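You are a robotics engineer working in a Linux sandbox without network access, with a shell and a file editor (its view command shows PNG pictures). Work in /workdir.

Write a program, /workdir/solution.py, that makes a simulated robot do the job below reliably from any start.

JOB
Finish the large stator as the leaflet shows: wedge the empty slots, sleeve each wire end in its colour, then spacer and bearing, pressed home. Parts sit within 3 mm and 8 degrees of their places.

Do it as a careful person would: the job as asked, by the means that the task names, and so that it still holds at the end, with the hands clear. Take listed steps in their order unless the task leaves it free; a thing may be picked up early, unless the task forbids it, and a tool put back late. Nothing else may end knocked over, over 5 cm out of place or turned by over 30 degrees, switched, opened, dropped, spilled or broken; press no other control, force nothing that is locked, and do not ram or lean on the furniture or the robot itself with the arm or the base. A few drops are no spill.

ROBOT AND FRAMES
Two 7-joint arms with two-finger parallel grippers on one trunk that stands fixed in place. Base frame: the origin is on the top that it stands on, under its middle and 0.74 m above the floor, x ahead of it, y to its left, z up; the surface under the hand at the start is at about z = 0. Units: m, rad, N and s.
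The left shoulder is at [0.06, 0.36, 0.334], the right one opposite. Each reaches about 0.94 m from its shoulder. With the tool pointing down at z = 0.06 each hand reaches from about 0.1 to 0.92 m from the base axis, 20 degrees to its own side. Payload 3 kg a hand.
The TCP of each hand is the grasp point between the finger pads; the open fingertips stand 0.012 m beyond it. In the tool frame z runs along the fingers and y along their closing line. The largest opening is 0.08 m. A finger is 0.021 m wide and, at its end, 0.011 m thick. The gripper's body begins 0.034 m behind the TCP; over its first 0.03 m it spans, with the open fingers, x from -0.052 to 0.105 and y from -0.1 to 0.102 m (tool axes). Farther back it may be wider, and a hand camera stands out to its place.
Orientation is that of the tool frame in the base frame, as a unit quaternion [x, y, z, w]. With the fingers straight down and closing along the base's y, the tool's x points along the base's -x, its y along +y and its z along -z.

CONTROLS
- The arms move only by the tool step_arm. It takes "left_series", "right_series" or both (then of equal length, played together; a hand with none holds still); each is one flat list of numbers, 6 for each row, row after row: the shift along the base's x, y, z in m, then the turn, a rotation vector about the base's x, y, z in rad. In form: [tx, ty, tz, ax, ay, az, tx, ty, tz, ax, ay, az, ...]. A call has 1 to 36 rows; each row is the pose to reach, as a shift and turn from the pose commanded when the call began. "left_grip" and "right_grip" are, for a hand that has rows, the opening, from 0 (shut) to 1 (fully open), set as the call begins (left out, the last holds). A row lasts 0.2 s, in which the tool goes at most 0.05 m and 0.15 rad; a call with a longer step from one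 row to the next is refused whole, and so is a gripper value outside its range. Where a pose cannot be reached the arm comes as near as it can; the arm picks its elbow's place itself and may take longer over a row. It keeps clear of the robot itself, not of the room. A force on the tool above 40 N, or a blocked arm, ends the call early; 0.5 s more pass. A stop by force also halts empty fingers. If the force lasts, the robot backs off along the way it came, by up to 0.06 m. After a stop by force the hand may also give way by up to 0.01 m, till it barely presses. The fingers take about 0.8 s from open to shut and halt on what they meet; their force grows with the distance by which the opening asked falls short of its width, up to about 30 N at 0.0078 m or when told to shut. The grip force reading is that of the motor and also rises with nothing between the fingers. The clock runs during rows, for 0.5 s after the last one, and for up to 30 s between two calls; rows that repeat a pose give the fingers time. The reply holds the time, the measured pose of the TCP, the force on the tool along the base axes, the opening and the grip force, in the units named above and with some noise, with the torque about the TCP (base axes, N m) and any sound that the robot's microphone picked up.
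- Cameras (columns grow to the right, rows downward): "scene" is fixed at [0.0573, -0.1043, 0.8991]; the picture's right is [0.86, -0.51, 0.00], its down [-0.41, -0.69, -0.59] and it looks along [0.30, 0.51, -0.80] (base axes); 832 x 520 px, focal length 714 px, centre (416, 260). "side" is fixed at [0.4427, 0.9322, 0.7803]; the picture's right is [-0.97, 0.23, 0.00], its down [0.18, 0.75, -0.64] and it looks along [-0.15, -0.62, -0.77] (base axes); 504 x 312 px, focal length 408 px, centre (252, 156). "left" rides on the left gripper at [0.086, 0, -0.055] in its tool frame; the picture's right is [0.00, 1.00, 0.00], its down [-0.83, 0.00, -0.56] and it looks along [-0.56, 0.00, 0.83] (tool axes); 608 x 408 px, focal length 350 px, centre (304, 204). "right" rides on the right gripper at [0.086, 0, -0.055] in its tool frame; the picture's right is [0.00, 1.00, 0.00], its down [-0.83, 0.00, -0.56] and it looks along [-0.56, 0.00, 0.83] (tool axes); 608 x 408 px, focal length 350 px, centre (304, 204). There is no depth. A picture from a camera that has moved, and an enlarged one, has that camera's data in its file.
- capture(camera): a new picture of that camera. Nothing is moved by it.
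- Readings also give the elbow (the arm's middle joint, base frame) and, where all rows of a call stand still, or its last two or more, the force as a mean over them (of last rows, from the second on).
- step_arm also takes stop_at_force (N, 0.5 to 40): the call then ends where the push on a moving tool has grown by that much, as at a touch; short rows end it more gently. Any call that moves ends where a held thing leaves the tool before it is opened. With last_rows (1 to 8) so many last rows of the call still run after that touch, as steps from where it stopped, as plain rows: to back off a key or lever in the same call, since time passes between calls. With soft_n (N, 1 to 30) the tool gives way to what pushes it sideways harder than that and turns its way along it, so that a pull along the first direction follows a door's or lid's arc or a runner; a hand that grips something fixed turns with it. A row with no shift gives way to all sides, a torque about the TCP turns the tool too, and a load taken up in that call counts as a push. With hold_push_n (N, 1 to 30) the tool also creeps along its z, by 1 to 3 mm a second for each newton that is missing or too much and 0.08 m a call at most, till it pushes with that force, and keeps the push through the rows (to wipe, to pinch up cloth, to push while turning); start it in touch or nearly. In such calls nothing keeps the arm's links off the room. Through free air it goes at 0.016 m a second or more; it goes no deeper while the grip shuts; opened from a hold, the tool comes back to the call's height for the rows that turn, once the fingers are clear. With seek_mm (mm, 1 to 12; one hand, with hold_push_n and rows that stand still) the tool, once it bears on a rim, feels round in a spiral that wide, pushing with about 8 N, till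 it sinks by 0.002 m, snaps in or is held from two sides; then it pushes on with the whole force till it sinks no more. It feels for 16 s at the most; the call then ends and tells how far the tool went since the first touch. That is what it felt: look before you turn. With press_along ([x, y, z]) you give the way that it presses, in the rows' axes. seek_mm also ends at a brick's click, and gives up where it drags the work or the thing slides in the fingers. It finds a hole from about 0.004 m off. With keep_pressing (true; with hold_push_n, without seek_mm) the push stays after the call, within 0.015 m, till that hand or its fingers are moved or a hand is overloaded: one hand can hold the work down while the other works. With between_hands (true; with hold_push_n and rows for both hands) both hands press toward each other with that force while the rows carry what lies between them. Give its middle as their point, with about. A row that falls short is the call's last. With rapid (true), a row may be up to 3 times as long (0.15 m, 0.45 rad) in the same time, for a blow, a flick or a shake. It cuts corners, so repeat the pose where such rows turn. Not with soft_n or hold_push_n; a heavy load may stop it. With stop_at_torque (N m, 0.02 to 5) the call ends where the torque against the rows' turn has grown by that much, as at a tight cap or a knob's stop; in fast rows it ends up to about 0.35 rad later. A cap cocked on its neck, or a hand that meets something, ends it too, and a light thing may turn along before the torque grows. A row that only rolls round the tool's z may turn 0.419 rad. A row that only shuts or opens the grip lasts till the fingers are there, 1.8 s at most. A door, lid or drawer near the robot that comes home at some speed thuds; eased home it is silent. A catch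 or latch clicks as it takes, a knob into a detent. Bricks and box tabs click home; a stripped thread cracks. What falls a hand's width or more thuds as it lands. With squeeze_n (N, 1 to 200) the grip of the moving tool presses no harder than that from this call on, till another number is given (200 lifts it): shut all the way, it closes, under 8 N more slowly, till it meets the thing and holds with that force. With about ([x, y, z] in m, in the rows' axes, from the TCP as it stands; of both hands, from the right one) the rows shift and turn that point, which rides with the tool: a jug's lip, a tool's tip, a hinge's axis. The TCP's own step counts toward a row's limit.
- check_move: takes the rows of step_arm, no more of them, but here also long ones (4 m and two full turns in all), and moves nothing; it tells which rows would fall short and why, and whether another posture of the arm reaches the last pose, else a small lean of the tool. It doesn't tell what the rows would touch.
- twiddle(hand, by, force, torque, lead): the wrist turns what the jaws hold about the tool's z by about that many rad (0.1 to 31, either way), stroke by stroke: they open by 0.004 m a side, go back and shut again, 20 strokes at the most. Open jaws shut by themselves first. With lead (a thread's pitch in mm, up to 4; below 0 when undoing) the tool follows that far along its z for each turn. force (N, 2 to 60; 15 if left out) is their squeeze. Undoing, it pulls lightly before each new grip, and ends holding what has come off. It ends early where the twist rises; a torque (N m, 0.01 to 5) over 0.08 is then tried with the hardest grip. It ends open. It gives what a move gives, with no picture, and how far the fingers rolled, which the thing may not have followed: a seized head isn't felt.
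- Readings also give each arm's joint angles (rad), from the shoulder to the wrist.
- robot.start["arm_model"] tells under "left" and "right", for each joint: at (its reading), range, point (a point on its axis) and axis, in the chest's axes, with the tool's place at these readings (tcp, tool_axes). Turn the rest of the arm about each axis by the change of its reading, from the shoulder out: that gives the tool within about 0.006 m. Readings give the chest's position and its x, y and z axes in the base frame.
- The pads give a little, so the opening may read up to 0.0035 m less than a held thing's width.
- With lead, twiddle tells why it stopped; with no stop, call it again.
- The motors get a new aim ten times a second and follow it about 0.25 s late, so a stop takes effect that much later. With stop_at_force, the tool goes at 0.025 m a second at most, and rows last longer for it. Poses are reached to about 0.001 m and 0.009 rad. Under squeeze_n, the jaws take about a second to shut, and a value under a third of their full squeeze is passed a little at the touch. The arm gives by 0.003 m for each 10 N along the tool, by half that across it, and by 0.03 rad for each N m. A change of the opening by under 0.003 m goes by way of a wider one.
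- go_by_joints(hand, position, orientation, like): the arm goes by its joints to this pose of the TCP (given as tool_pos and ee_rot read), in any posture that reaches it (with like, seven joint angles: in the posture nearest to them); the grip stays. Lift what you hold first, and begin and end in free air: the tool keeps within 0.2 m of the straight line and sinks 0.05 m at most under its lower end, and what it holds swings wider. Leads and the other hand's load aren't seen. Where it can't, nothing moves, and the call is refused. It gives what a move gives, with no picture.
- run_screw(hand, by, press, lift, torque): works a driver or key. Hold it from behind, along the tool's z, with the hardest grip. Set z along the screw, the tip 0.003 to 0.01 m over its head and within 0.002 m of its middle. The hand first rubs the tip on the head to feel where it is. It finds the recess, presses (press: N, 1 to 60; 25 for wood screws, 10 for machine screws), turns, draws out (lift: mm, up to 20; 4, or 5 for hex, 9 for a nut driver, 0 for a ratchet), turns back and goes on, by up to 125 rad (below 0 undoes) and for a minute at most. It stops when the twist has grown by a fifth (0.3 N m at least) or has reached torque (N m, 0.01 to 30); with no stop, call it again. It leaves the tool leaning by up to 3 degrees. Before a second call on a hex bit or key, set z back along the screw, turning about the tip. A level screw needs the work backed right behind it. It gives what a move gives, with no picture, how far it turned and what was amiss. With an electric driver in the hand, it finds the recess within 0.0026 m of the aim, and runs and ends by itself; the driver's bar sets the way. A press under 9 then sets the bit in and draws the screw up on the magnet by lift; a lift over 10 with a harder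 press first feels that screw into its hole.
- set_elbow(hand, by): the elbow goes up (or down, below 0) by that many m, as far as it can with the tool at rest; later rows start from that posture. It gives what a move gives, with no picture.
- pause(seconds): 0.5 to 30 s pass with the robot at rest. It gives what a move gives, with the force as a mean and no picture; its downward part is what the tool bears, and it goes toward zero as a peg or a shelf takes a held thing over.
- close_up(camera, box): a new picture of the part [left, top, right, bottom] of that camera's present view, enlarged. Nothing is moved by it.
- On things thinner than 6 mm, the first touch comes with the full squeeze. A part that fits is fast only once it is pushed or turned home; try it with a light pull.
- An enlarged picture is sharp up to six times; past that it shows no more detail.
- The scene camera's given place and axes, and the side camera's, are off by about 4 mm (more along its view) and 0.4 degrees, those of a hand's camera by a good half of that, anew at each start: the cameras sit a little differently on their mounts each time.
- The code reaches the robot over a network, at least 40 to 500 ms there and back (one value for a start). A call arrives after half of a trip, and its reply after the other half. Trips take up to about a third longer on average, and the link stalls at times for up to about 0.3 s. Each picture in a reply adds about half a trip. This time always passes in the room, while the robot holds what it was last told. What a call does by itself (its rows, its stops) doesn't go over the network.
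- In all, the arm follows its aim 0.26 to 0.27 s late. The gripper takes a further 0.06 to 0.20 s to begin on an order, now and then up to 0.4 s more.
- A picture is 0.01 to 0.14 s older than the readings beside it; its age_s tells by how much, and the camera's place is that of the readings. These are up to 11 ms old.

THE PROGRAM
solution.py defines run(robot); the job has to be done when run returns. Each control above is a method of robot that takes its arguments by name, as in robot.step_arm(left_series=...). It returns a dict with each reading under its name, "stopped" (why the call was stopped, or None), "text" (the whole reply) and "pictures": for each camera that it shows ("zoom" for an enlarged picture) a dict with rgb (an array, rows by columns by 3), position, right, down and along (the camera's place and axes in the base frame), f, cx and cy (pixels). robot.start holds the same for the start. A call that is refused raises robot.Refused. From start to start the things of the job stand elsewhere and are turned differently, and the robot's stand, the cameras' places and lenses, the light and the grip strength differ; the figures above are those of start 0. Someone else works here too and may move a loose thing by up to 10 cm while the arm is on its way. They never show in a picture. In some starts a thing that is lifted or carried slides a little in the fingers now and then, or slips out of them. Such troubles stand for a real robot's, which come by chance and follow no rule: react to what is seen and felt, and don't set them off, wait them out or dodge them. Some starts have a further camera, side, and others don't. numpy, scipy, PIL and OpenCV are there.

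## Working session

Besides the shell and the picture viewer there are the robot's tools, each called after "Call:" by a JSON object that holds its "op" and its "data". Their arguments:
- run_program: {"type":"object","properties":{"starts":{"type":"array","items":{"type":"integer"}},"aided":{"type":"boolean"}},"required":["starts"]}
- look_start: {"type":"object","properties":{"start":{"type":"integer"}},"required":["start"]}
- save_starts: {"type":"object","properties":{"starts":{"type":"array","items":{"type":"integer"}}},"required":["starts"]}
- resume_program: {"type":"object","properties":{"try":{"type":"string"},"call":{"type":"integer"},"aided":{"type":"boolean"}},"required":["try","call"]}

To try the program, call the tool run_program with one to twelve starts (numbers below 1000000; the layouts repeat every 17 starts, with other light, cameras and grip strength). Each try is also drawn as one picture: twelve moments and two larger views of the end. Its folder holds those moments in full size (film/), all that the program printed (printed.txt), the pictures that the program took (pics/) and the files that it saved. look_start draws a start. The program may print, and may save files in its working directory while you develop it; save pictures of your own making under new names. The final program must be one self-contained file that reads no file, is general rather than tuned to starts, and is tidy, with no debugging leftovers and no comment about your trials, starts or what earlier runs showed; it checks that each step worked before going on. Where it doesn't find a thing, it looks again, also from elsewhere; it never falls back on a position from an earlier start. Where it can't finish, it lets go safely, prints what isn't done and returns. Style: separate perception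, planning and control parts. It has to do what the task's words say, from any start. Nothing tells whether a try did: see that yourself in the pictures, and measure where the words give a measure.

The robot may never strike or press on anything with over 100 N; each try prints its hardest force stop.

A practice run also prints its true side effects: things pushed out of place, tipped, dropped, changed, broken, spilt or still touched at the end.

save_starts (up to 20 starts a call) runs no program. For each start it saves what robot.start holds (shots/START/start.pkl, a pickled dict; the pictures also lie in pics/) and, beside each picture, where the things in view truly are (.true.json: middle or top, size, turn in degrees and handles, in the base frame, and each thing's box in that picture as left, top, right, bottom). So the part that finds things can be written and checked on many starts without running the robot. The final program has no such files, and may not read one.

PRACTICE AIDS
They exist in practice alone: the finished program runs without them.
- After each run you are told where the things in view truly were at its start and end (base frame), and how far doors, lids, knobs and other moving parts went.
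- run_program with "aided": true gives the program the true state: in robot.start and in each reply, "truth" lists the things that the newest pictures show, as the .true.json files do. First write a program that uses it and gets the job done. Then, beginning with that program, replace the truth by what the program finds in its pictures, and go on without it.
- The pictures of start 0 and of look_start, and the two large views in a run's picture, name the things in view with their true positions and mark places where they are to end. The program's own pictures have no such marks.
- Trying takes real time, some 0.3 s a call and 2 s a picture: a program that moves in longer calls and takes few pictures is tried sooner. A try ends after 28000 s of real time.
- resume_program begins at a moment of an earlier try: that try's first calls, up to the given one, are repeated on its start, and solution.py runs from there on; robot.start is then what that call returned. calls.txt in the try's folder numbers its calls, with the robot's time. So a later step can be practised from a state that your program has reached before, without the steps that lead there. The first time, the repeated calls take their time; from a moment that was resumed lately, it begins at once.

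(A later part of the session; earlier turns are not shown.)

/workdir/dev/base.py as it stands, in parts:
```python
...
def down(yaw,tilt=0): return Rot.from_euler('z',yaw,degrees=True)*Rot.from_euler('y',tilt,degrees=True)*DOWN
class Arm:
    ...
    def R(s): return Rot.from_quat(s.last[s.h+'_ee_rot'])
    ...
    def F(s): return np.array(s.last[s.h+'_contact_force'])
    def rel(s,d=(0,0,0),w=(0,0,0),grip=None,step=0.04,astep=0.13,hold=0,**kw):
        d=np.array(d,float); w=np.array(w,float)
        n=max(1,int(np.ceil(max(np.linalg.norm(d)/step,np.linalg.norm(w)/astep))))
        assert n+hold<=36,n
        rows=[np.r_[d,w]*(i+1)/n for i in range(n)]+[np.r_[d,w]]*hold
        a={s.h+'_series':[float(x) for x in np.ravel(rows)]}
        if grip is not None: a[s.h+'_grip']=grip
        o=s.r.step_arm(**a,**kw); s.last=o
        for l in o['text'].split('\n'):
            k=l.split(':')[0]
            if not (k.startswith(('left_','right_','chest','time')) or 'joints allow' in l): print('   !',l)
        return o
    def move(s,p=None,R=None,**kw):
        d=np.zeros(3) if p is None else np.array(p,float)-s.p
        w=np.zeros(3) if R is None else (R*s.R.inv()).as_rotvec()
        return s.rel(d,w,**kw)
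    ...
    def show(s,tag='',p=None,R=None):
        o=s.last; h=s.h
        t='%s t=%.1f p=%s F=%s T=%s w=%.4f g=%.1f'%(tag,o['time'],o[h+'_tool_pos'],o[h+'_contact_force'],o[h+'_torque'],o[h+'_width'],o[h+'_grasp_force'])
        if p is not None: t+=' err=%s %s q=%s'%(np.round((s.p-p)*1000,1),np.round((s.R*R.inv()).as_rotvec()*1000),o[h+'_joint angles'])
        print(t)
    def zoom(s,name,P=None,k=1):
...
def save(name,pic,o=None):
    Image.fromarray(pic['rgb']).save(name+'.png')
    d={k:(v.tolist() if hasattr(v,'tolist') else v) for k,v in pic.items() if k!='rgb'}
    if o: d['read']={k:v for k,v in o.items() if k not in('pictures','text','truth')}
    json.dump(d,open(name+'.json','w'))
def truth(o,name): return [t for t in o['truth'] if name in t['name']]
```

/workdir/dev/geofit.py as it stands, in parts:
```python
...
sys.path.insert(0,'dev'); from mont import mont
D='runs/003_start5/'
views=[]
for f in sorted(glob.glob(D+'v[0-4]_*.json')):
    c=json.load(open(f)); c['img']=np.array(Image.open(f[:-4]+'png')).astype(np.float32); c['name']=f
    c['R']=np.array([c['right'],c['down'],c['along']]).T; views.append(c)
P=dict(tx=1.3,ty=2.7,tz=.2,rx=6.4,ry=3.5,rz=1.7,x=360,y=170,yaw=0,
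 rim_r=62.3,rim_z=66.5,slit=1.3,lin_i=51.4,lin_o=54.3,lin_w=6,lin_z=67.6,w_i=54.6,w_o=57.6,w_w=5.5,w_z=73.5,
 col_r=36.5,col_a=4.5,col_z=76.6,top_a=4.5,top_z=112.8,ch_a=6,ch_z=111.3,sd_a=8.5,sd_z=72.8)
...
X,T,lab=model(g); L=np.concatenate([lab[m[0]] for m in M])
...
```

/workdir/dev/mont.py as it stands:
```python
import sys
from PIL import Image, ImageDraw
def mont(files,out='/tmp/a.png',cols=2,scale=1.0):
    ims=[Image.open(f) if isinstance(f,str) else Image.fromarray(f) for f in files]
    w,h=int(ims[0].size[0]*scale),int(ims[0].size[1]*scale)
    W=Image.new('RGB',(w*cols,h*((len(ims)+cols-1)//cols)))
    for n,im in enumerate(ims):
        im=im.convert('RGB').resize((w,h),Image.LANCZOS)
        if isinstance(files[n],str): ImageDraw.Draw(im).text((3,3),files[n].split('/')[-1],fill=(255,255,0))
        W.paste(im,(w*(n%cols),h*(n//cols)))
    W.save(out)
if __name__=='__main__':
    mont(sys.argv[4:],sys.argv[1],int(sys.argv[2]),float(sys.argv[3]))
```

View /tmp/a.png

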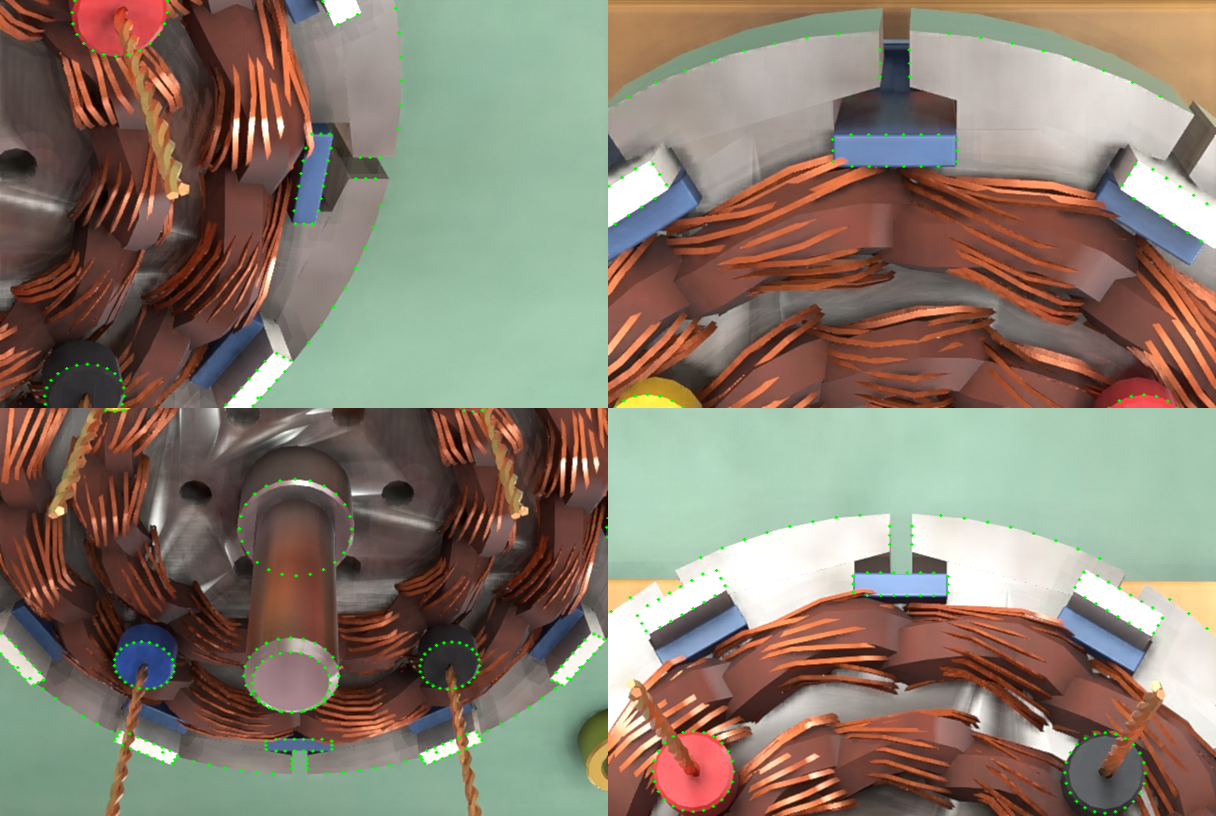

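```bash
cd /workdir
cat > dev/vis0.py <<'E'
MM=1e-3
CAMERA_PLACE=np.array([0.086,0,-0.055])
def turn(yaw):
    c,s=np.cos(yaw),np.sin(yaw); return np.array([[c,-s,0],[s,c,0],[0,0,1.]])
def rotation(v): return Rot.from_rotvec(v).as_matrix()
class Picture:
    def __init__(self,data,mount=np.zeros(6)):
        self.rgb=np.asarray(data['rgb'])
        self.told_axes=Rot.from_matrix(np.array([data['right'],data['down'],data['along']]).T).as_matrix()
        self.told_place=np.array(data['position'],float)
        self.f=data['f']; self.centre=np.array([data['cx'],data['cy']])-.5
        self.smooth=cv2.GaussianBlur(self.rgb.astype(np.float32),(0,0),0.8)
        self.set_mount(mount)
    def set_mount(self,m):
        self.place=self.told_place+self.told_axes@m[:3]; self.axes=self.told_axes@rotation(m[3:])
    def project(self,X):
        d=(X-self.place)@self.axes
        return self.centre+self.f*d[...,:2]/np.maximum(d[...,2:],1e-3)
    def scale(self,X): return self.f/((X-self.place)@self.axes[:,2])
    def inside(self,u,m=0):
        h,w=self.rgb.shape[:2]
        return (u[...,0]>=m)&(u[...,0]<=w-1-m)&(u[...,1]>=m)&(u[...,1]<=h-1-m)
    def frame(self,X,T):
        u=self.project(X); t=self.project(X+T*1e-4)-u; t/=np.linalg.norm(t,axis=1,keepdims=True)+1e-12
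        return u,t,t[:,::-1]*[-1,1]
    def find_edges(self,X,T,reach):
        u,t,n=self.frame(X,T); r=max(2.,reach*np.median(self.scale(X)))
        s=np.arange(-np.ceil(r)-1,np.ceil(r)+1.1,.5); pr=0
        for o in(-1.5,0,1.5):
            q=(u[:,None]+s[None,:,None]*n[:,None]+o*t[:,None]).astype(np.float32)
            pr=pr+cv2.remap(self.smooth,q[...,0],q[...,1],cv2.INTER_CUBIC)/3
        G=np.linalg.norm(pr[:,2:]-pr[:,:-2],axis=2); j=G.argmax(1)
        ok=self.inside(u,r+3)&(j>0)&(j<G.shape[1]-1)&(G.max(1)>5)
        j=np.clip(j,1,G.shape[1]-2); i=np.arange(len(j)); a,b,d=G[i,j-1],G[i,j],G[i,j+1]
        off=s[j+1]+.25*(a-d)/np.minimum(a-2*b+d,-1e-6)
        return ok,u+off[:,None]*n,n
    def draw(self,X,name=None):
        im=self.rgb.copy()
        for u in self.project(X): cv2.circle(im,tuple(np.round(np.clip(u,-1e4,1e4)*8).astype(int)),8,(0,255,0),-1,cv2.LINE_AA,3)
        if name: Image.fromarray(im).save(name+'.png')
        return im
def line(a,b,n=6):
    a,b=np.array(a,float),np.array(b,float); t=np.linspace(.15,.85,n)[:,None]
    return np.c_[(a+t*(b-a))*MM,np.tile((b-a)/np.linalg.norm(b-a),(n,1))]
def arc(c,r,n=24,a0=0,a1=360):
    a=np.radians(np.linspace(a0,a1,n,endpoint=False))
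    return np.c_[(np.array(c)+r*np.c_[np.cos(a),np.sin(a),0*a])*MM,-np.sin(a),np.cos(a),0*a]
def rect(i,o,w,z,n=6): return np.vstack([line((i,-w,z),(i,w,z),n),line((o,-w,z),(o,w,z),n),line((i,w,z),(o,w,z),n//2),line((i,-w,z),(o,-w,z),n//2)])
def placed(E,R,p): return np.c_[E[:,:3]@R.T+p,E[:,3:]@R.T]
def stator_edges():
    o=[]
    for k in range(12):
        e=[arc((0,0,66),62.5,8,5,28)]
        if k%3==0: e+=[rect(50.63,53.6,6.19,68.93)]+[line((58.5,s*1.46,66),(62,s*1.46,66),3) for s in(-1,1)]
        else: e+=[rect(53.94,57.14,5.78,74.05)]
        o.append(placed(np.vstack(e),turn(np.radians(30*k)),0))
    for k in range(4): o.append(placed(arc((36.03,0,78.6),4.98),turn(np.radians(45+90*k)),0))
    return np.vstack(o)
def fit(pics,model,x,sigma,reaches):
    x0=np.array(x,float); x=x0.copy(); sigma=np.array(sigma,float)
    for reach in reaches:
        found=[]
        for p in pics:
            E=model(x,p); ok,q,n=p.find_edges(E[:,:3],E[:,3:],reach); found.append((ok,q[ok],n[ok]/p.scale(E[ok,:3])[:,None]))
        def gaps(x):
            r=[]
            for p,(ok,q,n) in zip(pics,found):
                E=model(x,p); r.append(((p.project(E[ok,:3])-q)*n).sum(1))
            return np.concatenate(r)
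        soft=max(reach/5,0.08*MM)
        r0=gaps(x); J=np.array([(gaps(x+1e-5*e)-r0)/1e-5 for e in np.eye(len(x))]).T; d=np.zeros(len(x))
        for _ in range(8):
            r=r0+J@d; w=1/(1+(r/soft)**2)/(0.2*MM)**2
            H=J.T@(J*w[:,None])+np.diag(sigma**-2.)
            d-=np.linalg.solve(H,J.T@(w*r)+(x+d-x0)/sigma**2)
        x=x+d
    r=gaps(x)
    return x,np.median(np.abs(r)),np.sqrt(np.diag(np.linalg.inv(H)))
def search(p,E,span,step):
    g=np.arange(-span,span+1e-9,step); off=np.array([(a,b,0) for a in g for b in g])
    gx=cv2.Sobel(p.smooth,-1,1,0)/8; gy=cv2.Sobel(p.smooth,-1,0,1)/8
    J=np.dstack([(gx*gx).sum(2),(gx*gy).sum(2),(gy*gy).sum(2)]); J=cv2.GaussianBlur(J,(0,0),max(.7,step*np.median(p.scale(E[:,:3]))*.4))
    u,t,n=p.frame(E[:,:3],E[:,3:]); U=p.project(E[None,:,:3]+off[:,None]).astype(np.float32)
    j=cv2.remap(J,U[...,0],U[...,1],cv2.INTER_LINEAR)
    al=j[...,0]*n[:,0]**2+2*j[...,1]*n[:,0]*n[:,1]+j[...,2]*n[:,1]**2; tr=j[...,0]+j[...,2]
    s=((2*al-tr)/(tr+60)).mean(1); k=s.argmax(); return off[k],s[k]
def calibrate(pics,C):
    E=stator_edges(); d,s=search(pics[0],placed(E,np.eye(3),C),8*MM,.7*MM)
    # each picture on its own, then together
    def model(x,p):
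        p.set_mount(x[4:]); return placed(E,turn(x[3]),x[:3])
    cs=[]
    for p in pics:
        d,s=search(p,placed(E,np.eye(3),C),8*MM,.7*MM); cs.append(C+d)
    def res(x):
        r=[]
        for p,c in zip(pics,cs):
            p.set_mount(np.zeros(6)); a=p.project(E[::10,:3]+c); m=model(x,p); r.append((p.project(m[::10,:3])-a).ravel())
        return np.r_[np.concatenate(r),x[2]*3e3,x[3]*1e3,x[4:7]*1e3,x[7:]*500]
    from scipy.optimize import least_squares
    x=least_squares(res,np.r_[C,np.zeros(7)],x_scale=1e-3).x
    x,m,sd=fit(pics,model,x,[.01,.01,.001,.02]+[.003]*3+[.005]*3,np.array([2,1.5,1,.7,.5,.4])*MM)
    print('calib',np.round(x*1000,2),'med',round(m*1000,3),'sd',np.round(sd*1000,2))
    return x
E
cat > dev/t1.py <<'E'
exec(open('dev/base.py').read()); exec(open('dev/vis0.py').read())
def load(f):
    d=json.load(open(f+'.json')); d['rgb']=np.array(Image.open(f+'.png')); return Picture(d)
if __name__=='__main__':
  import time
  for sel in ([0,1,2,3,4],[0,1,2],[0,2,3],[0,3],[1,4],[3,4],[0,1]):
    t=time.time(); print(sel,end=' '); calibrate([load('runs/003_start5/v%d_all'%i) for i in sel],np.array([.363,.168,0]))
  print(time.time()-t)
E
python3 dev/t1.py; python3 -c "
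import pickle,numpy as np
for i in range(0,17,4):
    s=pickle.load(open(f'shots/{i}/start.pkl','rb'))
    for h in('left','right'):
        p=s['pictures'][h]; R=np.array(s['arm_model'][h]['tool_axes']).T
        print(np.round(R.T@(p['position']-s[h+'_tool_pos']),4),np.round(R.T@p['right'],4),np.round(R.T@p['along'],4))
"
```

```text
[0, 1, 2, 3, 4] calib [359.83 169.65  -1.11   2.05   1.45   2.1    2.06   2.82   2.57  -2.96] med 0.058 sd [0.01 0.01 0.03 0.77 0.09 0.09 0.04 0.48 0.49 0.72]
[0, 1, 2] calib [ 3.5986e+02  1.6967e+02 -4.4000e-01 -3.2300e+00  1.8300e+00  2.3800e+00
  1.5000e+00  2.2300e+00 -1.1000e-01  1.8700e+00] med 0.05 sd [0.01 0.01 0.94 4.71 0.4  0.54 0.77 0.55 2.69 3.89]
[0, 2, 3] calib [359.88 169.67  -1.26   3.54   1.22   1.93   2.18   2.39   3.95  -4.03] med 0.056 sd [0.01 0.01 0.05 1.46 0.12 0.12 0.05 0.6  0.73 1.34]
[0, 3] calib [ 3.5941e+02  1.6930e+02  6.0000e-02 -3.7000e-01  1.1800e+00  2.1700e+00
  8.0000e-01  1.6800e+00  1.6400e+00 -5.2000e-01] med 0.049 sd [0.29 0.29 0.94 2.29 0.34 0.32 0.94 0.73 1.11 2.16]
[1, 4] calib [ 3.6049e+02  1.6980e+02 -1.4000e-01 -1.9700e+00  2.4000e+00  2.5100e+00
  1.1800e+00  2.7100e+00  6.5000e-01  8.3000e-01] med 0.041 sd [0.66 0.29 0.92 1.9  0.68 0.32 0.92 0.76 0.96 1.8 ]
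[3, 4] calib [ 3.5974e+02  1.6955e+02  1.0000e-01 -1.0900e+00  1.4000e+00  2.4100e+00
  9.0000e-01  4.1200e+00  2.1400e+00 -1.1000e-01] med 0.047 sd [0.05 0.09 0.95 4.86 0.2  0.21 0.95 0.98 1.02 4.85]
[0, 1] calib [ 3.5983e+02  1.6972e+02 -6.0000e-02 -1.3300e+00  1.7100e+00  2.5400e+00
  1.1100e+00  2.1400e+00  8.8000e-01  3.4000e-01] med 0.038 sd [0.02 0.02 0.95 4.82 0.41 0.55 0.78 0.64 2.76 3.99]
0.4120981693267822
[ 0.0854  0.0002 -0.0545] [-3.0e-04  1.0e+00  2.2e-03] [-0.5611 -0.002   0.8277]
[ 0.0864 -0.     -0.0557] [-3.0e-04  1.0e+00  2.3e-03] [-0.5612 -0.0021  0.8277]
[ 0.0856 -0.0002 -0.0546] [4.e-04 1.e+00 7.e-04] [-5.618e-01 -3.000e-04  8.273e-01]
[ 0.0852  0.0011 -0.0557] [4.e-04 1.e+00 7.e-04] [-5.620e-01 -4.000e-04  8.272e-01]
[ 0.0856  0.0005 -0.0545] [-0.0012  1.      0.0013] [-0.5612 -0.0016  0.8276]
[ 0.087  -0.0005 -0.0558] [-0.0014  1.      0.0015] [-0.5611 -0.002   0.8278]
[ 0.0859  0.0005 -0.0547] [9.e-04 1.e+00 5.e-04] [-5.632e-01  1.000e-04  8.263e-01]
[ 0.0862 -0.001  -0.056 ] [9.e-04 1.e+00 1.e-04] [-5.634e-01  5.000e-04  8.261e-01]
[ 0.0854  0.0003 -0.0547] [1.e-04 1.e+00 6.e-04] [-5.622e-01 -5.000e-04  8.270e-01]
[ 0.0864 -0.     -0.0558] [1.e-04 1.e+00 7.e-04] [-5.623e-01 -5.000e-04  8.269e-01]
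```

```bash
cd /workdir; cat > dev/exp_common.py <<'E'
np.set_printoptions(suppress=True,linewidth=200)
def shot(A,name,P=None,k=1,mount=np.zeros(6)): return Picture(A.zoom(name,P,k),mount)
def calib(A,C,yaws=(0,-90,-150)):
    pics=[]
    for i,y in enumerate(yaws):
        A.move(C+[0,0,0.17],down(y),hold=4); pics.append(shot(A,'c%d'%i,C+[0,0,0.07],1.4))
    x=calibrate(pics,C); return x[:3],x[3],x[4:]
def settle(A,p,R,tol=0.3,n=8):
    for i in range(n):
        e=(p-A.p)
        if np.linalg.norm(e[:2])<tol*MM and abs(e[2])<1.2*MM: break
        A.move(A.p+e*(1 if i==0 else 0.7),R if i==0 else None,hold=1,step=0.01)
    A.show('settle%d'%i,p,R)
E
cat dev/base.py dev/vis0.py dev/exp_common.py > solution.py; cat >> solution.py <<'E'
def run(robot):
    B=Arm(robot,'right'); B.move([0.35,-0.35,0.40],down(0))
    A=Arm(robot,'left'); A.last=B.last
    C=np.array([0.36,0.17,0.0])
    A.move(C+[0,0,0.25],down(0))
    n=0
    for yaw,tilt,d in [(0,0,(0,0,.24)),(0,0,(0.06,0.05,.16)),(0,0,(0,-0.05,.16)),(0,0,(0.0,0.05,.16)),(0,0,(0.06,-0.05,.14)),(0,30,(0.04,0,.15)),(0,30,(0.08,0.04,.2)),(60,0,(0,0,.16)),(-90,0,(0.03,0,.16)),(-90,0,(-0.03,0,.16)),(-90,-20,(0.0,0.03,.16))]:
        A.move(C+d,down(yaw,tilt),hold=5); A.show('v'); shot(A,'v%d_all'%n,C+[0,0,0.075],1.5); n+=1
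    C,yaw,mount=calib(A,C,(-150,-90,0))
    W=np.array([0.379,0.416,0.034])
    A.move([0.379,0.416,0.17],down(61)); A.move(W+[0,0,0.05],down(61),grip=0.35,hold=4)
    shot(A,'w0'); p=shot(A,'w1',W-[0,0,0.008],5,mount)
    def wm(x,p): return placed(rect(-1.5,1.5,5.7,0,10),turn(x[2]),np.r_[x[:2],0.034+C[2]])
    x=np.r_[W[:2],np.radians(61)]; d,s=search(p,wm(x,p),4*MM,.3*MM); x[:2]+=d[:2]
    x,m,sd=fit([p],wm,x,[.01,.01,.1],np.array([.8,.5,.3])*MM); print('wedge',x*[1000,1000,57.3],m*1000,s); p.draw(wm(x,p)[:,:3],'w1d')
    G=np.r_[x[:2],0.034+0.003]; R=down(np.degrees(x[2]))
    A.move(G+[0,0,0.004],R,step=0.01,hold=1); settle(A,G,R)
    shot(A,'w2',G,3)
    A.rel(grip=0,hold=6); A.show('shut'); print('off',A.R.inv().apply(np.r_[x[:2],0.034]-A.p)*1000)
    shot(A,'w3',G,3)
    A.rel([0,0,0.015],step=0.003); A.show('up')
    A.rel([0,0,0.13],hold=3); A.show('up')
    shot(A,'w4',A.p-[0,0,0.017],5)
    A.move([0.36,0.2,0.2],down(0),hold=3)
    B.last=A.last; B.move([0.36,-0.1,0.3],down(90,0)); B.move([0.36,0.03,0.17],down(90,-35),hold=3); B.show('B')
    shot(B,'b0'); shot(B,'b1',A.p-[0,0,0.01],5)
    B.move([0.36,-0.1,0.3],down(90,0)); B.move([0.35,-0.35,0.40],down(0))
E
```

```text
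(no output)
```

Call:
{"op": "run_program", "data": {"starts": [5]}}

```text
start 5: the program ran to its end; ended at 106 s after 56 calls; force stops 0; side effects: fs wedge is still touched; picture: runs/005_start5/film.png
truly, at the start (base frame, m): red sleeve middle [0.444, -0.014, 0.03], turned -105.0 degrees; yellow sleeve middle [0.423, -0.091, 0.03], turned -105.0 degrees; blue sleeve middle [0.454, 0.025, 0.03], turned -105.0 degrees; black sleeve middle [0.434, -0.053, 0.03], turned -105.0 degrees; slot wedge middle [0.379, 0.416, 0.02], turned -119.0 degrees; slot wedge middle [0.36, 0.381, 0.02], turned -119.0 degrees; slot wedge middle [0.341, 0.346, 0.02], turned -119.0 degrees; slot wedge middle [0.321, 0.311, 0.02], turned -119.0 degrees; brass spacer middle [0.471, 0.256, 0.006], turned 6.0 degrees; shielded bearing middle [0.277, 0.049, 0.005], turned 122.0 degrees; stator leaflet middle [0.618, 0.196, 0.133], turned -91.0 degrees; folded blue shorts middle [0.33, 0.683, 0.024], turned -89.0 degrees; folded grey shorts middle [0.324, 0.674, 0.008], turned -91.0 degrees; large stator middle [0.36, 0.17, 0.061], turned -90.0 degrees; sleeve rack middle [0.439, -0.033, 0.014], turned -105.0 degrees; wedge rack middle [0.35, 0.363, 0.008], turned -119.0 degrees
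truly, at the end (base frame, m): red sleeve middle [0.444, -0.014, 0.03], turned -105.0 degrees; yellow sleeve middle [0.423, -0.091, 0.03], turned -105.0 degrees; blue sleeve middle [0.454, 0.025, 0.03], turned -105.0 degrees; black sleeve middle [0.434, -0.053, 0.03], turned -105.0 degrees; slot wedge middle [0.36, 0.2, 0.184], turned 180.0 degrees; slot wedge middle [0.36, 0.381, 0.02], turned -119.0 degrees; slot wedge middle [0.341, 0.346, 0.02], turned -119.0 degrees; slot wedge middle [0.322, 0.311, 0.02], turned -119.0 degrees; brass spacer middle [0.471, 0.256, 0.006], turned 6.0 degrees; shielded bearing middle [0.277, 0.049, 0.005], turned 122.0 degrees; large stator middle [0.36, 0.17, 0.061], turned -90.0 degrees; wedge rack middle [0.351, 0.363, 0.008], turned -119.0 degrees; stator leaflet middle [0.618, 0.196, 0.133], turned -91.0 degrees; sleeve rack middle [0.439, -0.033, 0.014], turned -105.0 degrees; yellow screwdriver middle [0.505, -0.532, 0.083], turned -90.0 degrees; cover screw middle [0.505, -0.435, 0.041], turned -90.0 degrees
v t=8.3 p=[0.3603, 0.1706, 0.241] F=[0.5, 0.2, -0.2] T=[0.01, 0.0, 0.02] w=0.0800 g=0.0
v t=11.5 p=[0.4237, 0.2209, 0.1583] F=[-0.1, 0.0, 0.3] T=[-0.02, 0.01, 0.0] w=0.0800 g=0.1
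v t=14.7 p=[0.3579, 0.1227, 0.1606] F=[-0.2, -0.1, 0.4] T=[0.02, -0.05, -0.01] w=0.0800 g=0.0
v t=17.8 p=[0.3612, 0.2151, 0.1622] F=[-0.1, 0.2, -0.9] T=[0.03, -0.02, 0.0] w=0.0800 g=0.0
v t=20.9 p=[0.4217, 0.122, 0.1409] F=[-0.7, -0.4, 0.1] T=[-0.04, 0.02, 0.02] w=0.0800 g=0.0
v t=24.5 p=[0.3978, 0.1717, 0.1497] F=[-0.2, 0.5, -0.2] T=[-0.02, -0.02, -0.02] w=0.0800 g=0.0
v t=27.5 p=[0.4392, 0.2083, 0.1991] F=[0.3, -0.8, 0.1] T=[0.02, -0.04, -0.01] w=0.0800 g=0.0
v t=31.9 p=[0.3628, 0.1718, 0.1598] F=[-0.1, 0.2, -0.2] T=[0.02, 0.02, 0.01] w=0.0800 g=0.1
v t=38.6 p=[0.3889, 0.1692, 0.1602] F=[0.9, 0.3, 0.0] T=[-0.01, 0.02, -0.01] w=0.0800 g=0.1
v t=41.5 p=[0.3299, 0.1691, 0.158] F=[0.4, 0.5, -0.2] T=[0.02, 0.0, -0.02] w=0.0800 g=0.1
v t=44.9 p=[0.3604, 0.1987, 0.1611] F=[0.0, -0.6, 0.6] T=[0.02, 0.0, -0.01] w=0.0800 g=0.0
calib [359.77 169.43   0.25   5.75   1.08   2.41   1.05   1.06   4.97  -5.84] med 0.098 sd [0.01 0.01 0.95 4.68 0.4  0.55 0.78 0.7  2.69 3.87]
wedge [379.10985735 415.45075763  61.52438149] 0.07054233216821622 0.840942785404645
settle7 t=78.8 p=[0.3791, 0.4146, 0.0368] F=[0.8, -0.3, 0.3] T=[-0.04, 0.0, -0.01] w=0.0276 g=0.0 err=[-0.  -0.9 -0.2] [ 5. -1. -1.] q=[-0.583, 0.236, 0.211, 2.859, -0.805, 0.075, 1.497]
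shut t=82.2 p=[0.3794, 0.4144, 0.037] F=[0.1, 0.3, -0.2] T=[0.0, 0.04, -0.02] w=0.0106 g=30.3
off [-0.77557506  0.76986051  2.99901191]
up t=84.8 p=[0.379, 0.4145, 0.0517] F=[0.6, 0.4, 0.5] T=[0.0, 0.02, -0.01] w=0.0106 g=29.9
up t=87.4 p=[0.3804, 0.4151, 0.1817] F=[0.2, -0.2, -0.1] T=[0.01, 0.01, -0.02] w=0.0106 g=30.0
B t=98.8 p=[0.3588, 0.0314, 0.1683] F=[-0.4, 0.7, 0.8] T=[0.01, -0.02, 0.02] w=0.0800 g=0.1
```

```bash
cd /workdir; cd $(ls -d runs/* | tail -1); cat printed.txt | cut -c1-200 | grep -v '^v t'; tail -1 calls.txt; python3 ../../dev/mont.py /tmp/a.png 2 1 w1d.png w2.png w3.png w4.png b0.png b1.png
```

```text
calib [359.77 169.43   0.25   5.75   1.08   2.41   1.05   1.06   4.97  -5.84] med 0.098 sd [0.01 0.01 0.95 4.68 0.4  0.55 0.78 0.7  2.69 3.87]
wedge [379.10985735 415.45075763  61.52438149] 0.07054233216821622 0.840942785404645
settle7 t=78.8 p=[0.3791, 0.4146, 0.0368] F=[0.8, -0.3, 0.3] T=[-0.04, 0.0, -0.01] w=0.0276 g=0.0 err=[-0.  -0.9 -0.2] [ 5. -1. -1.] q=[-0.583, 0.236, 0.211, 2.859, -0.805, 0.075, 1.497]
shut t=82.2 p=[0.3794, 0.4144, 0.037] F=[0.1, 0.3, -0.2] T=[0.0, 0.04, -0.02] w=0.0106 g=30.3
off [-0.77557506  0.76986051  2.99901191]
up t=84.8 p=[0.379, 0.4145, 0.0517] F=[0.6, 0.4, 0.5] T=[0.0, 0.02, -0.01] w=0.0106 g=29.9
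up t=87.4 p=[0.3804, 0.4151, 0.1817] F=[0.2, -0.2, -0.1] T=[0.01, 0.01, -0.02] w=0.0106 g=30.0
B t=98.8 p=[0.3588, 0.0314, 0.1683] F=[-0.4, 0.7, 0.8] T=[0.01, -0.02, 0.02] w=0.0800 g=0.1
56 105.7 s step_arm
```

View /tmp/a.png

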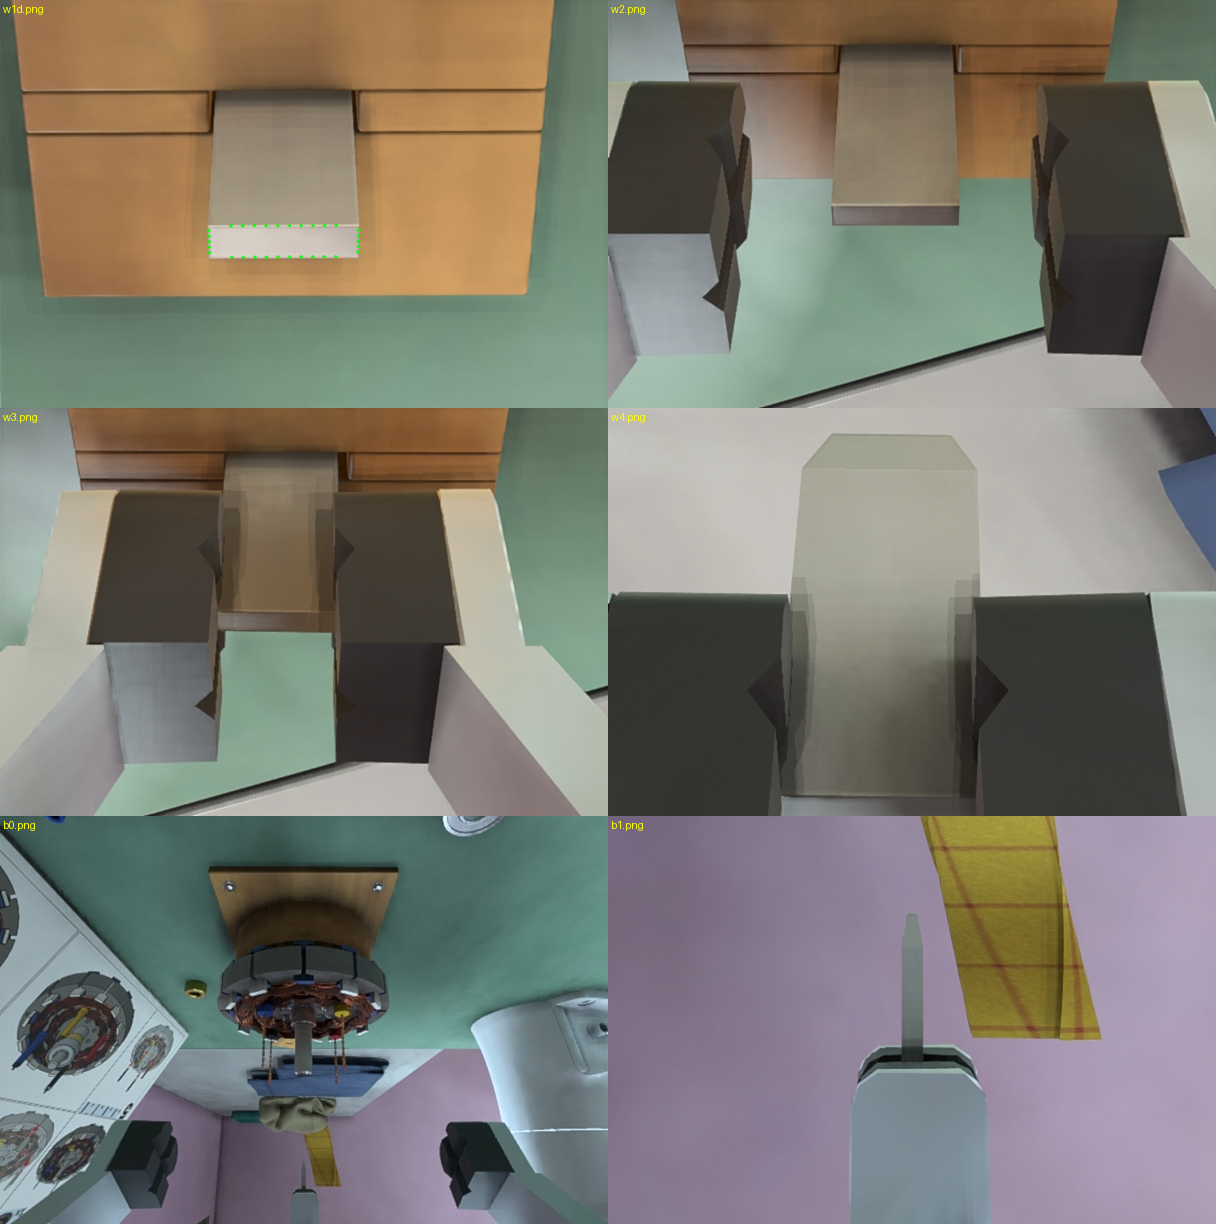

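```bash
cd /workdir; sed -e "s#D='runs/003_start5/'#D='runs/005_start5/'#" -e "s#glob.glob(D+'v\[0-4\]_\*.json')#glob.glob(D+'v*_all.json')+glob.glob(D+'c?.json')#" -e "s/^ims=\[\]/o=0\nfor c,m in zip(views,M):\n    n=m[0].sum(); print(c['name'][-12:],round(np.median(np.abs(s.fun[o:o+n])),3),c['age_s'],end='; '); o+=n\nsys.exit()\nims=[]/" -e "s/tx=1.3,ty=2.7,tz=.2,rx=6.4,ry=3.5,rz=1.7,x=360,y=170/tx=1.5,ty=2.2,tz=.5,rx=2.9,ry=2.7,rz=-2,x=359.85,y=169.68/" -e "s/rim_r=62.3,rim_z=66.5/rim_r=62.8,rim_z=65.3/" dev/geofit.py > dev/geofit2.py; python3 dev/geofit2.py
```

```text
1.2 0.077569241530198 5741
0.9 0.07634798293729794 5867
0.7 0.07239542470698399 5879
0.5 0.07016223871947232 5896
0.4 0.06513025922177443 5821
{'tx': 1.46, 'ty': 1.94, 'tz': 2.18, 'rx': 2.18, 'ry': 2.32, 'rz': -1.69, 'x': 359.82, 'y': 169.55, 'yaw': 1.23, 'rim_r': 62.46, 'rim_z': 64.91, 'slit': 1.46, 'lin_i': 50.56, 'lin_o': 53.61, 'lin_w': 6.15, 'lin_z': 67.87, 'w_i': 53.86, 'w_o': 57.13, 'w_w': 5.81, 'w_z': 72.98, 'col_r': 36.02, 'col_a': 4.96, 'col_z': 77.48, 'top_a': 4.85, 'top_z': 113.19, 'ch_a': 6.0, 'ch_z': 111.81, 'sd_a': 8.95, 'sd_z': 76.34}
col 0.079; rim 0.055; ch 0.081; slit 0.066; w 0.054; lin 0.071; top 0.109; sd 0.111; art5/c0.json 0.165 0.025; art5/c1.json 0.077 0.042; art5/c2.json 0.094 0.031; /v0_all.json 0.045 0.042; v10_all.json 0.053 0.02; /v1_all.json 0.042 0.022; /v2_all.json 0.051 0.015; /v3_all.json 0.069 0.022; /v4_all.json 0.216 0.022; /v5_all.json 0.064 0.029; /v6_all.json 0.043 0.042; /v7_all.json 0.047 0.04; /v8_all.json 0.081 0.037; /v9_all.json 0.044 0.037; 
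```

```bash
cd /workdir
sed -i 's/arc((0,0,66),62.5,8,5,28)/arc((0,0,65),62.5,8,5,28)/; s/rect(50.63,53.6,6.19,68.93)/rect(50.58,53.6,6.17,67.95)/; s/s\*1.46,66)/s*1.46,65)/g; s/rect(53.94,57.14,5.78,74.05)/rect(53.9,57.14,5.8,73.05)/; s/arc((36.03,0,78.6),4.98)/arc((36.02,0,77.55),4.97)/' dev/vis0.py
sed -n 44,56p runs/005_start5/calls.txt
cat dev/base.py dev/vis0.py dev/exp_common.py > solution.py; cat >> solution.py <<'E'
def run(robot):
    A=Arm(robot,'left'); A.last=robot.pause(seconds=0.5)
    C=np.array([0.35982,0.16958,0.0]); R=down(0)
    S=C+[0.0555-0.0008,0,0]
    A.move(S+[0,0,0.13],R); A.move(S+[0,0,0.102],R,step=0.01); settle(A,S+[0,0,0.102],R)
    shot(A,'a0',A.p-[0,0,0.025],3)
    for i in range(10):
        A.rel([0,0,-0.002],hold=2,stop_at_force=15); A.show('dn',S,R)
        if A.last['stopped']: break
    shot(A,'a1',A.p-[0,0,0.015],3)
    A.rel(grip=0.3,hold=4); A.show('open'); print(truth(A.last,'wedge')[0])
    A.rel([0,0,0.02],hold=2); shot(A,'a2',S+[0,0,0.07],4); A.rel(grip=0,hold=4); A.show('shut'); print(truth(A.last,'wedge')[0])
    A.move(S+[0.001,0,0.095],R,step=0.01)
    for i in range(12):
        A.rel([0,0,-0.0015],hold=2,stop_at_force=25); A.show('press',S,R)
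        if A.last['stopped'] or A.F[2]>22: break
    A.rel([0,0,0.02],hold=2); A.rel(grip=0.3,hold=4); shot(A,'a3',S+[0,0,0.07],4)
    print(truth(robot.capture(camera='left'),'wedge')[0])
    A.move(S+[0,0,0.076+0.006],R,step=0.01); A.rel(grip=0,hold=5); A.show('regrip')
    for i in range(6):
        A.rel([0,0,0.001],hold=2); A.show('pull')
    A.rel(grip=0.3,hold=4); A.rel([0,0,0.05])
E
```

```text
44 79.1 s close_up
45 82.2 s step_arm
46 82.6 s close_up
47 84.8 s step_arm
48 87.4 s step_arm
49 87.7 s close_up
50 91.3 s step_arm
51 94.8 s step_arm
52 98.8 s step_arm
53 99.2 s capture
54 100.0 s close_up
55 102.3 s step_arm
56 105.7 s step_arm
```

Call:
{"op": "resume_program", "data": {"try": "runs/005_start5", "call": 50, "aided": true}}

```text
start 5: the program ran to its end; ended at 166 s after 53 calls; force stops 1, the hardest at 40 N; side effects: none; picture: runs/006_start5/film.png
truly, at the start (base frame, m): red sleeve middle [0.444, -0.014, 0.03], turned -105.0 degrees; yellow sleeve middle [0.423, -0.091, 0.03], turned -105.0 degrees; blue sleeve middle [0.454, 0.025, 0.03], turned -105.0 degrees; black sleeve middle [0.434, -0.053, 0.03], turned -105.0 degrees; slot wedge middle [0.379, 0.416, 0.02], turned -119.0 degrees; slot wedge middle [0.36, 0.381, 0.02], turned -119.0 degrees; slot wedge middle [0.341, 0.346, 0.02], turned -119.0 degrees; slot wedge middle [0.321, 0.311, 0.02], turned -119.0 degrees; brass spacer middle [0.471, 0.256, 0.006], turned 6.0 degrees; shielded bearing middle [0.277, 0.049, 0.005], turned 122.0 degrees; stator leaflet middle [0.618, 0.196, 0.133], turned -91.0 degrees; folded blue shorts middle [0.33, 0.683, 0.024], turned -89.0 degrees; folded grey shorts middle [0.324, 0.674, 0.008], turned -91.0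 degrees; large stator middle [0.36, 0.17, 0.061], turned -90.0 degrees; sleeve rack middle [0.439, -0.033, 0.014], turned -105.0 degrees; wedge rack middle [0.35, 0.363, 0.008], turned -119.0 degrees
truly, at the end (base frame, m): red sleeve middle [0.444, -0.014, 0.03], turned -105.0 degrees; yellow sleeve middle [0.423, -0.091, 0.03], turned -105.0 degrees; blue sleeve middle [0.454, 0.025, 0.03], turned -105.0 degrees; black sleeve middle [0.434, -0.053, 0.03], turned -105.0 degrees; slot wedge middle [0.416, 0.17, 0.059], turned 179.0 degrees; slot wedge middle [0.36, 0.381, 0.02], turned -119.0 degrees; slot wedge middle [0.341, 0.346, 0.02], turned -119.0 degrees; slot wedge middle [0.322, 0.311, 0.02], turned -119.0 degrees; brass spacer middle [0.471, 0.256, 0.006], turned 6.0 degrees; shielded bearing middle [0.277, 0.049, 0.005], turned 122.0 degrees; large stator middle [0.36, 0.17, 0.061], turned -90.0 degrees; stator leaflet middle [0.618, 0.196, 0.133], turned -91.0 degrees; wedge rack middle [0.351, 0.363, 0.008], turned -119.0 degrees; sleeve rack middle [0.439, -0.033, 0.014], turned -105.0 degrees; yellow screwdriver middle [0.505, -0.532, 0.083], turned -90.0 degrees; cover screw middle [0.505, -0.435, 0.041], turned -90.0 degrees
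7.0 p=[0.4151, 0.1707, 0.0868] F=[0.8, 0.0, 0.6] T=[-0.01, 0.0, 0.01] w=0.0000 g=22.0 err=[ 0.6  1.1 86.8] [-2. -6. -4.] q=[-0.469, 0.216, 0.852, 2.695, -0.508, 0.337, 0.85]
press t=138.4 p=[0.4149, 0.1711, 0.086] F=[-1.3, 1.3, 2.8] T=[0.01, 0.03, -0.01] w=0.0000 g=21.8 err=[ 0.4  1.5 86. ] [-2. -6. -4.] q=[-0.463, 0.22, 0.845, 2.693, -0.517, 0.337, 0.857]
press t=140.0 p=[0.4149, 0.1711, 0.086] F=[-2.2, 1.4, 4.5] T=[0.01, 0.08, -0.02] w=0.0000 g=22.0 err=[ 0.4  1.5 86. ] [-2. -4. -4.] q=[-0.463, 0.22, 0.845, 2.693, -0.517, 0.339, 0.855]
press t=141.4 p=[0.415, 0.1711, 0.0859] F=[-4.3, 2.7, 13.1] T=[0.02, 0.2, -0.04] w=0.0000 g=21.4 err=[ 0.5  1.5 85.9] [ 0. -2. -4.] q=[-0.464, 0.222, 0.845, 2.691, -0.513, 0.34, 0.853]
press t=142.9 p=[0.415, 0.1711, 0.0859] F=[-3.9, 6.9, 21.4] T=[0.1, 0.23, -0.07] w=0.0000 g=22.0 err=[ 0.5  1.5 85.9] [ 0. -2. -4.] q=[-0.463, 0.222, 0.845, 2.691, -0.515, 0.342, 0.855]
press t=144.4 p=[0.415, 0.1711, 0.0859] F=[-8.7, 5.2, 26.2] T=[0.06, 0.26, -0.02] w=0.0000 g=22.0 err=[ 0.5  1.5 85.9] [ 0.  0. -6.] q=[-0.464, 0.222, 0.845, 2.69, -0.511, 0.344, 0.852]
{'name': 'slot wedge', 'centre': [0.416, 0.17, 0.059], 'size': [0.003, 0.011, 0.028], 'yaw': 179.0, 'tilt': 0, 'foot_top_z': [0.045, 0.073]}
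   ! stops so far: 1, the hardest at 40 N
   ! stopped in row 2 (left hand): the force on the tool passed its limit at 40 N (the readings are from after the stop); the commanded pose is now the measured one
   ! stops so far: 1, the hardest at 40 N
regrip t=153.3 p=[0.4136, 0.1685, 0.0859] F=[-0.3, 0.3, -0.4] T=[0.02, 0.0, 0.0] w=0.0000 g=23.2
   ! stops so far: 1, the hardest at 40 N
pull t=154.8 p=[0.4137, 0.1687, 0.087] F=[-0.2, 0.4, 0.0] T=[0.0, -0.01, 0.01] w=0.0000 g=23.7
   ! stops so far: 1, the hardest at 40 N
pull t=156.2 p=[0.4138, 0.1688, 0.0884] F=[0.6, 0.0, 0.4] T=[-0.04, 0.01, 0.04] w=0.0000 g=23.5
   ! stops so far: 1, the hardest at 40 N
pull t=157.7 p=[0.4143, 0.1695, 0.0892] F=[-0.4, 0.0, 0.8] T=[-0.03, 0.0, 0.01] w=0.0000 g=22.9
   ! stops so far: 1, the hardest at 40 N
pull t=159.1 p=[0.4143, 0.1695, 0.0892] F=[-0.1, 0.1, 0.4] T=[-0.03, 0.03, 0.02] w=0.0000 g=23.1
   ! stops so far: 1, the hardest at 40 N
pull t=160.6 p=[0.4135, 0.17, 0.0907] F=[-0.1, 0.8, 0.0] T=[0.02, 0.02, -0.01] w=0.0000 g=23.5
   ! stops so far: 1, the hardest at 40 N
pull t=162.0 p=[0.413, 0.1695, 0.0907] F=[-0.8, 0.2, -0.3] T=[-0.02, 0.0, -0.01] w=0.0000 g=23.3
   ! stops so far: 1, the hardest at 40 N
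   ! stops so far: 1, the hardest at 40 N
```

```bash
cd /workdir; sed -i "s/or 'joints allow' in l): print/or 'joints allow' in l or 'stops so far' in l): print/" dev/base.py; cd $(ls -d runs/* | tail -1); head -22 printed.txt | cut -c1-140; python3 ../../dev/mont.py /tmp/a.png 2 0.8 a0.png a1.png a2.png a3.png
```

```text
settle7 t=103.5 p=[0.4142, 0.1701, 0.102] F=[-0.2, 0.4, -1.2] T=[0.0, 0.02, 0.0] w=0.0101 g=30.0 err=[-0.3  0.5  0. ] [ 8. -2.  6.] q=[-0.55
dn t=105.8 p=[0.4153, 0.1694, 0.0994] F=[-0.8, -0.1, 0.5] T=[-0.01, 0.0, -0.01] w=0.0101 g=29.9 err=[ 0.8 -0.2 99.4] [ 8. -2.  6.] q=[-0.534
dn t=107.3 p=[0.4147, 0.1696, 0.0983] F=[0.9, 0.5, -0.9] T=[0.0, 0.01, 0.01] w=0.0101 g=30.5 err=[ 0.2  0.  98.3] [8. 0. 6.] q=[-0.531, 0.17
dn t=108.8 p=[0.4146, 0.1699, 0.0958] F=[0.3, 0.7, 0.3] T=[0.01, 0.0, 0.01] w=0.0101 g=29.9 err=[ 0.1  0.3 95.8] [8. 0. 6.] q=[-0.515, 0.182
dn t=110.3 p=[0.4147, 0.1692, 0.0942] F=[-0.3, 0.0, 0.5] T=[0.0, 0.01, -0.01] w=0.0101 g=30.4 err=[ 0.2 -0.4 94.2] [8. 0. 6.] q=[-0.504, 0.1
dn t=111.8 p=[0.4148, 0.1693, 0.092] F=[0.7, 0.8, 0.2] T=[-0.02, -0.01, -0.01] w=0.0101 g=30.5 err=[ 0.3 -0.3 92. ] [ 8. -2.  6.] q=[-0.492,
dn t=113.3 p=[0.4152, 0.1691, 0.0897] F=[0.5, -0.1, -0.5] T=[0.0, -0.02, 0.03] w=0.0101 g=29.9 err=[ 0.7 -0.5 89.7] [ 8. -2.  6.] q=[-0.476,
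dn t=114.7 p=[0.4151, 0.169, 0.0876] F=[-0.9, 0.4, -0.3] T=[-0.02, 0.0, 0.0] w=0.0101 g=29.6 err=[ 0.6 -0.6 87.6] [8. 0. 6.] q=[-0.466, 0.21
dn t=116.2 p=[0.415, 0.1691, 0.0861] F=[-0.1, 1.5, 2.3] T=[-0.02, 0.05, 0.02] w=0.0101 g=29.7 err=[ 0.5 -0.5 86.1] [6. 0. 6.] q=[-0.459, 0.2
dn t=117.8 p=[0.4151, 0.1691, 0.0861] F=[-3.0, 3.2, 8.6] T=[-0.04, 0.13, -0.06] w=0.0101 g=29.7 err=[ 0.6 -0.5 86.1] [4. 2. 6.] q=[-0.461, 0
dn t=119.2 p=[0.4151, 0.1691, 0.086] F=[-2.4, 2.7, 15.2] T=[-0.07, 0.14, 0.02] w=0.0101 g=30.0 err=[ 0.6 -0.5 86. ] [2. 2. 6.] q=[-0.464, 0.
open t=122.6 p=[0.415, 0.1691, 0.0861] F=[0.0, 0.4, -0.2] T=[0.02, 0.03, 0.04] w=0.0243 g=0.1
{'name': 'slot wedge', 'centre': [0.416, 0.17, 0.059], 'size': [0.003, 0.011, 0.028], 'yaw': 179.0, 'tilt': 0, 'foot_top_z': [0.045, 0.073]}
shut t=127.0 p=[0.4147, 0.1689, 0.1006] F=[0.6, -1.2, 0.5] T=[0.03, 0.03, -0.04] w=0.0000 g=22.0
{'name': 'slot wedge', 'centre': [0.416, 0.17, 0.059], 'size': [0.003, 0.011, 0.028], 'yaw': 179.0, 'tilt': 0, 'foot_top_z': [0.045, 0.073]}
press t=129.5 p=[0.4153, 0.1697, 0.0949] F=[-0.5, -0.2, 0.1] T=[-0.01, -0.02, 0.0] w=0.0000 g=21.4 err=[ 0.8  0.1 94.9] [-2. -6. -4.] q=[-0.
press t=131.0 p=[0.4146, 0.1703, 0.0928] F=[-0.3, 0.7, 0.3] T=[0.03, 0.02, 0.0] w=0.0000 g=21.5 err=[ 0.1  0.7 92.8] [-2. -6. -4.] q=[-0.503
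press t=132.5 p=[0.4147, 0.1701, 0.0914] F=[0.3, -1.0, 0.2] T=[0.0, 0.0, -0.01] w=0.0000 g=22.3 err=[ 0.2  0.5 91.4] [-2. -6. -4.] q=[-0.494
press t=134.0 p=[0.4137, 0.1708, 0.0904] F=[0.4, -0.5, 0.4] T=[-0.03, -0.03, 0.0] w=0.0000 g=22.2 err=[-0.8  1.2 90.4] [-2. -6. -4.] q=[-0.4
press t=135.5 p=[0.414, 0.171, 0.0884] F=[0.5, -0.5, 0.5] T=[0.0, 0.02, -0.04] w=0.0000 g=22.2 err=[-0.5  1.4 88.4] [-2. -6. -4.] q=[-0.478,
press t=137.0 p=[0.4151, 0.1707, 0.0868] F=[0.8, 0.0, 0.6] T=[-0.01, 0.0, 0.01] w=0.0000 g=22.0 err=[ 0.6  1.1 86.8] [-2. -6. -4.] q=[-0.469
press t=138.4 p=[0.4149, 0.1711, 0.086] F=[-1.3, 1.3, 2.8] T=[0.01, 0.03, -0.01] w=0.0000 g=21.8 err=[ 0.4  1.5 86. ] [-2. -6. -4.] q=[-0.46
```

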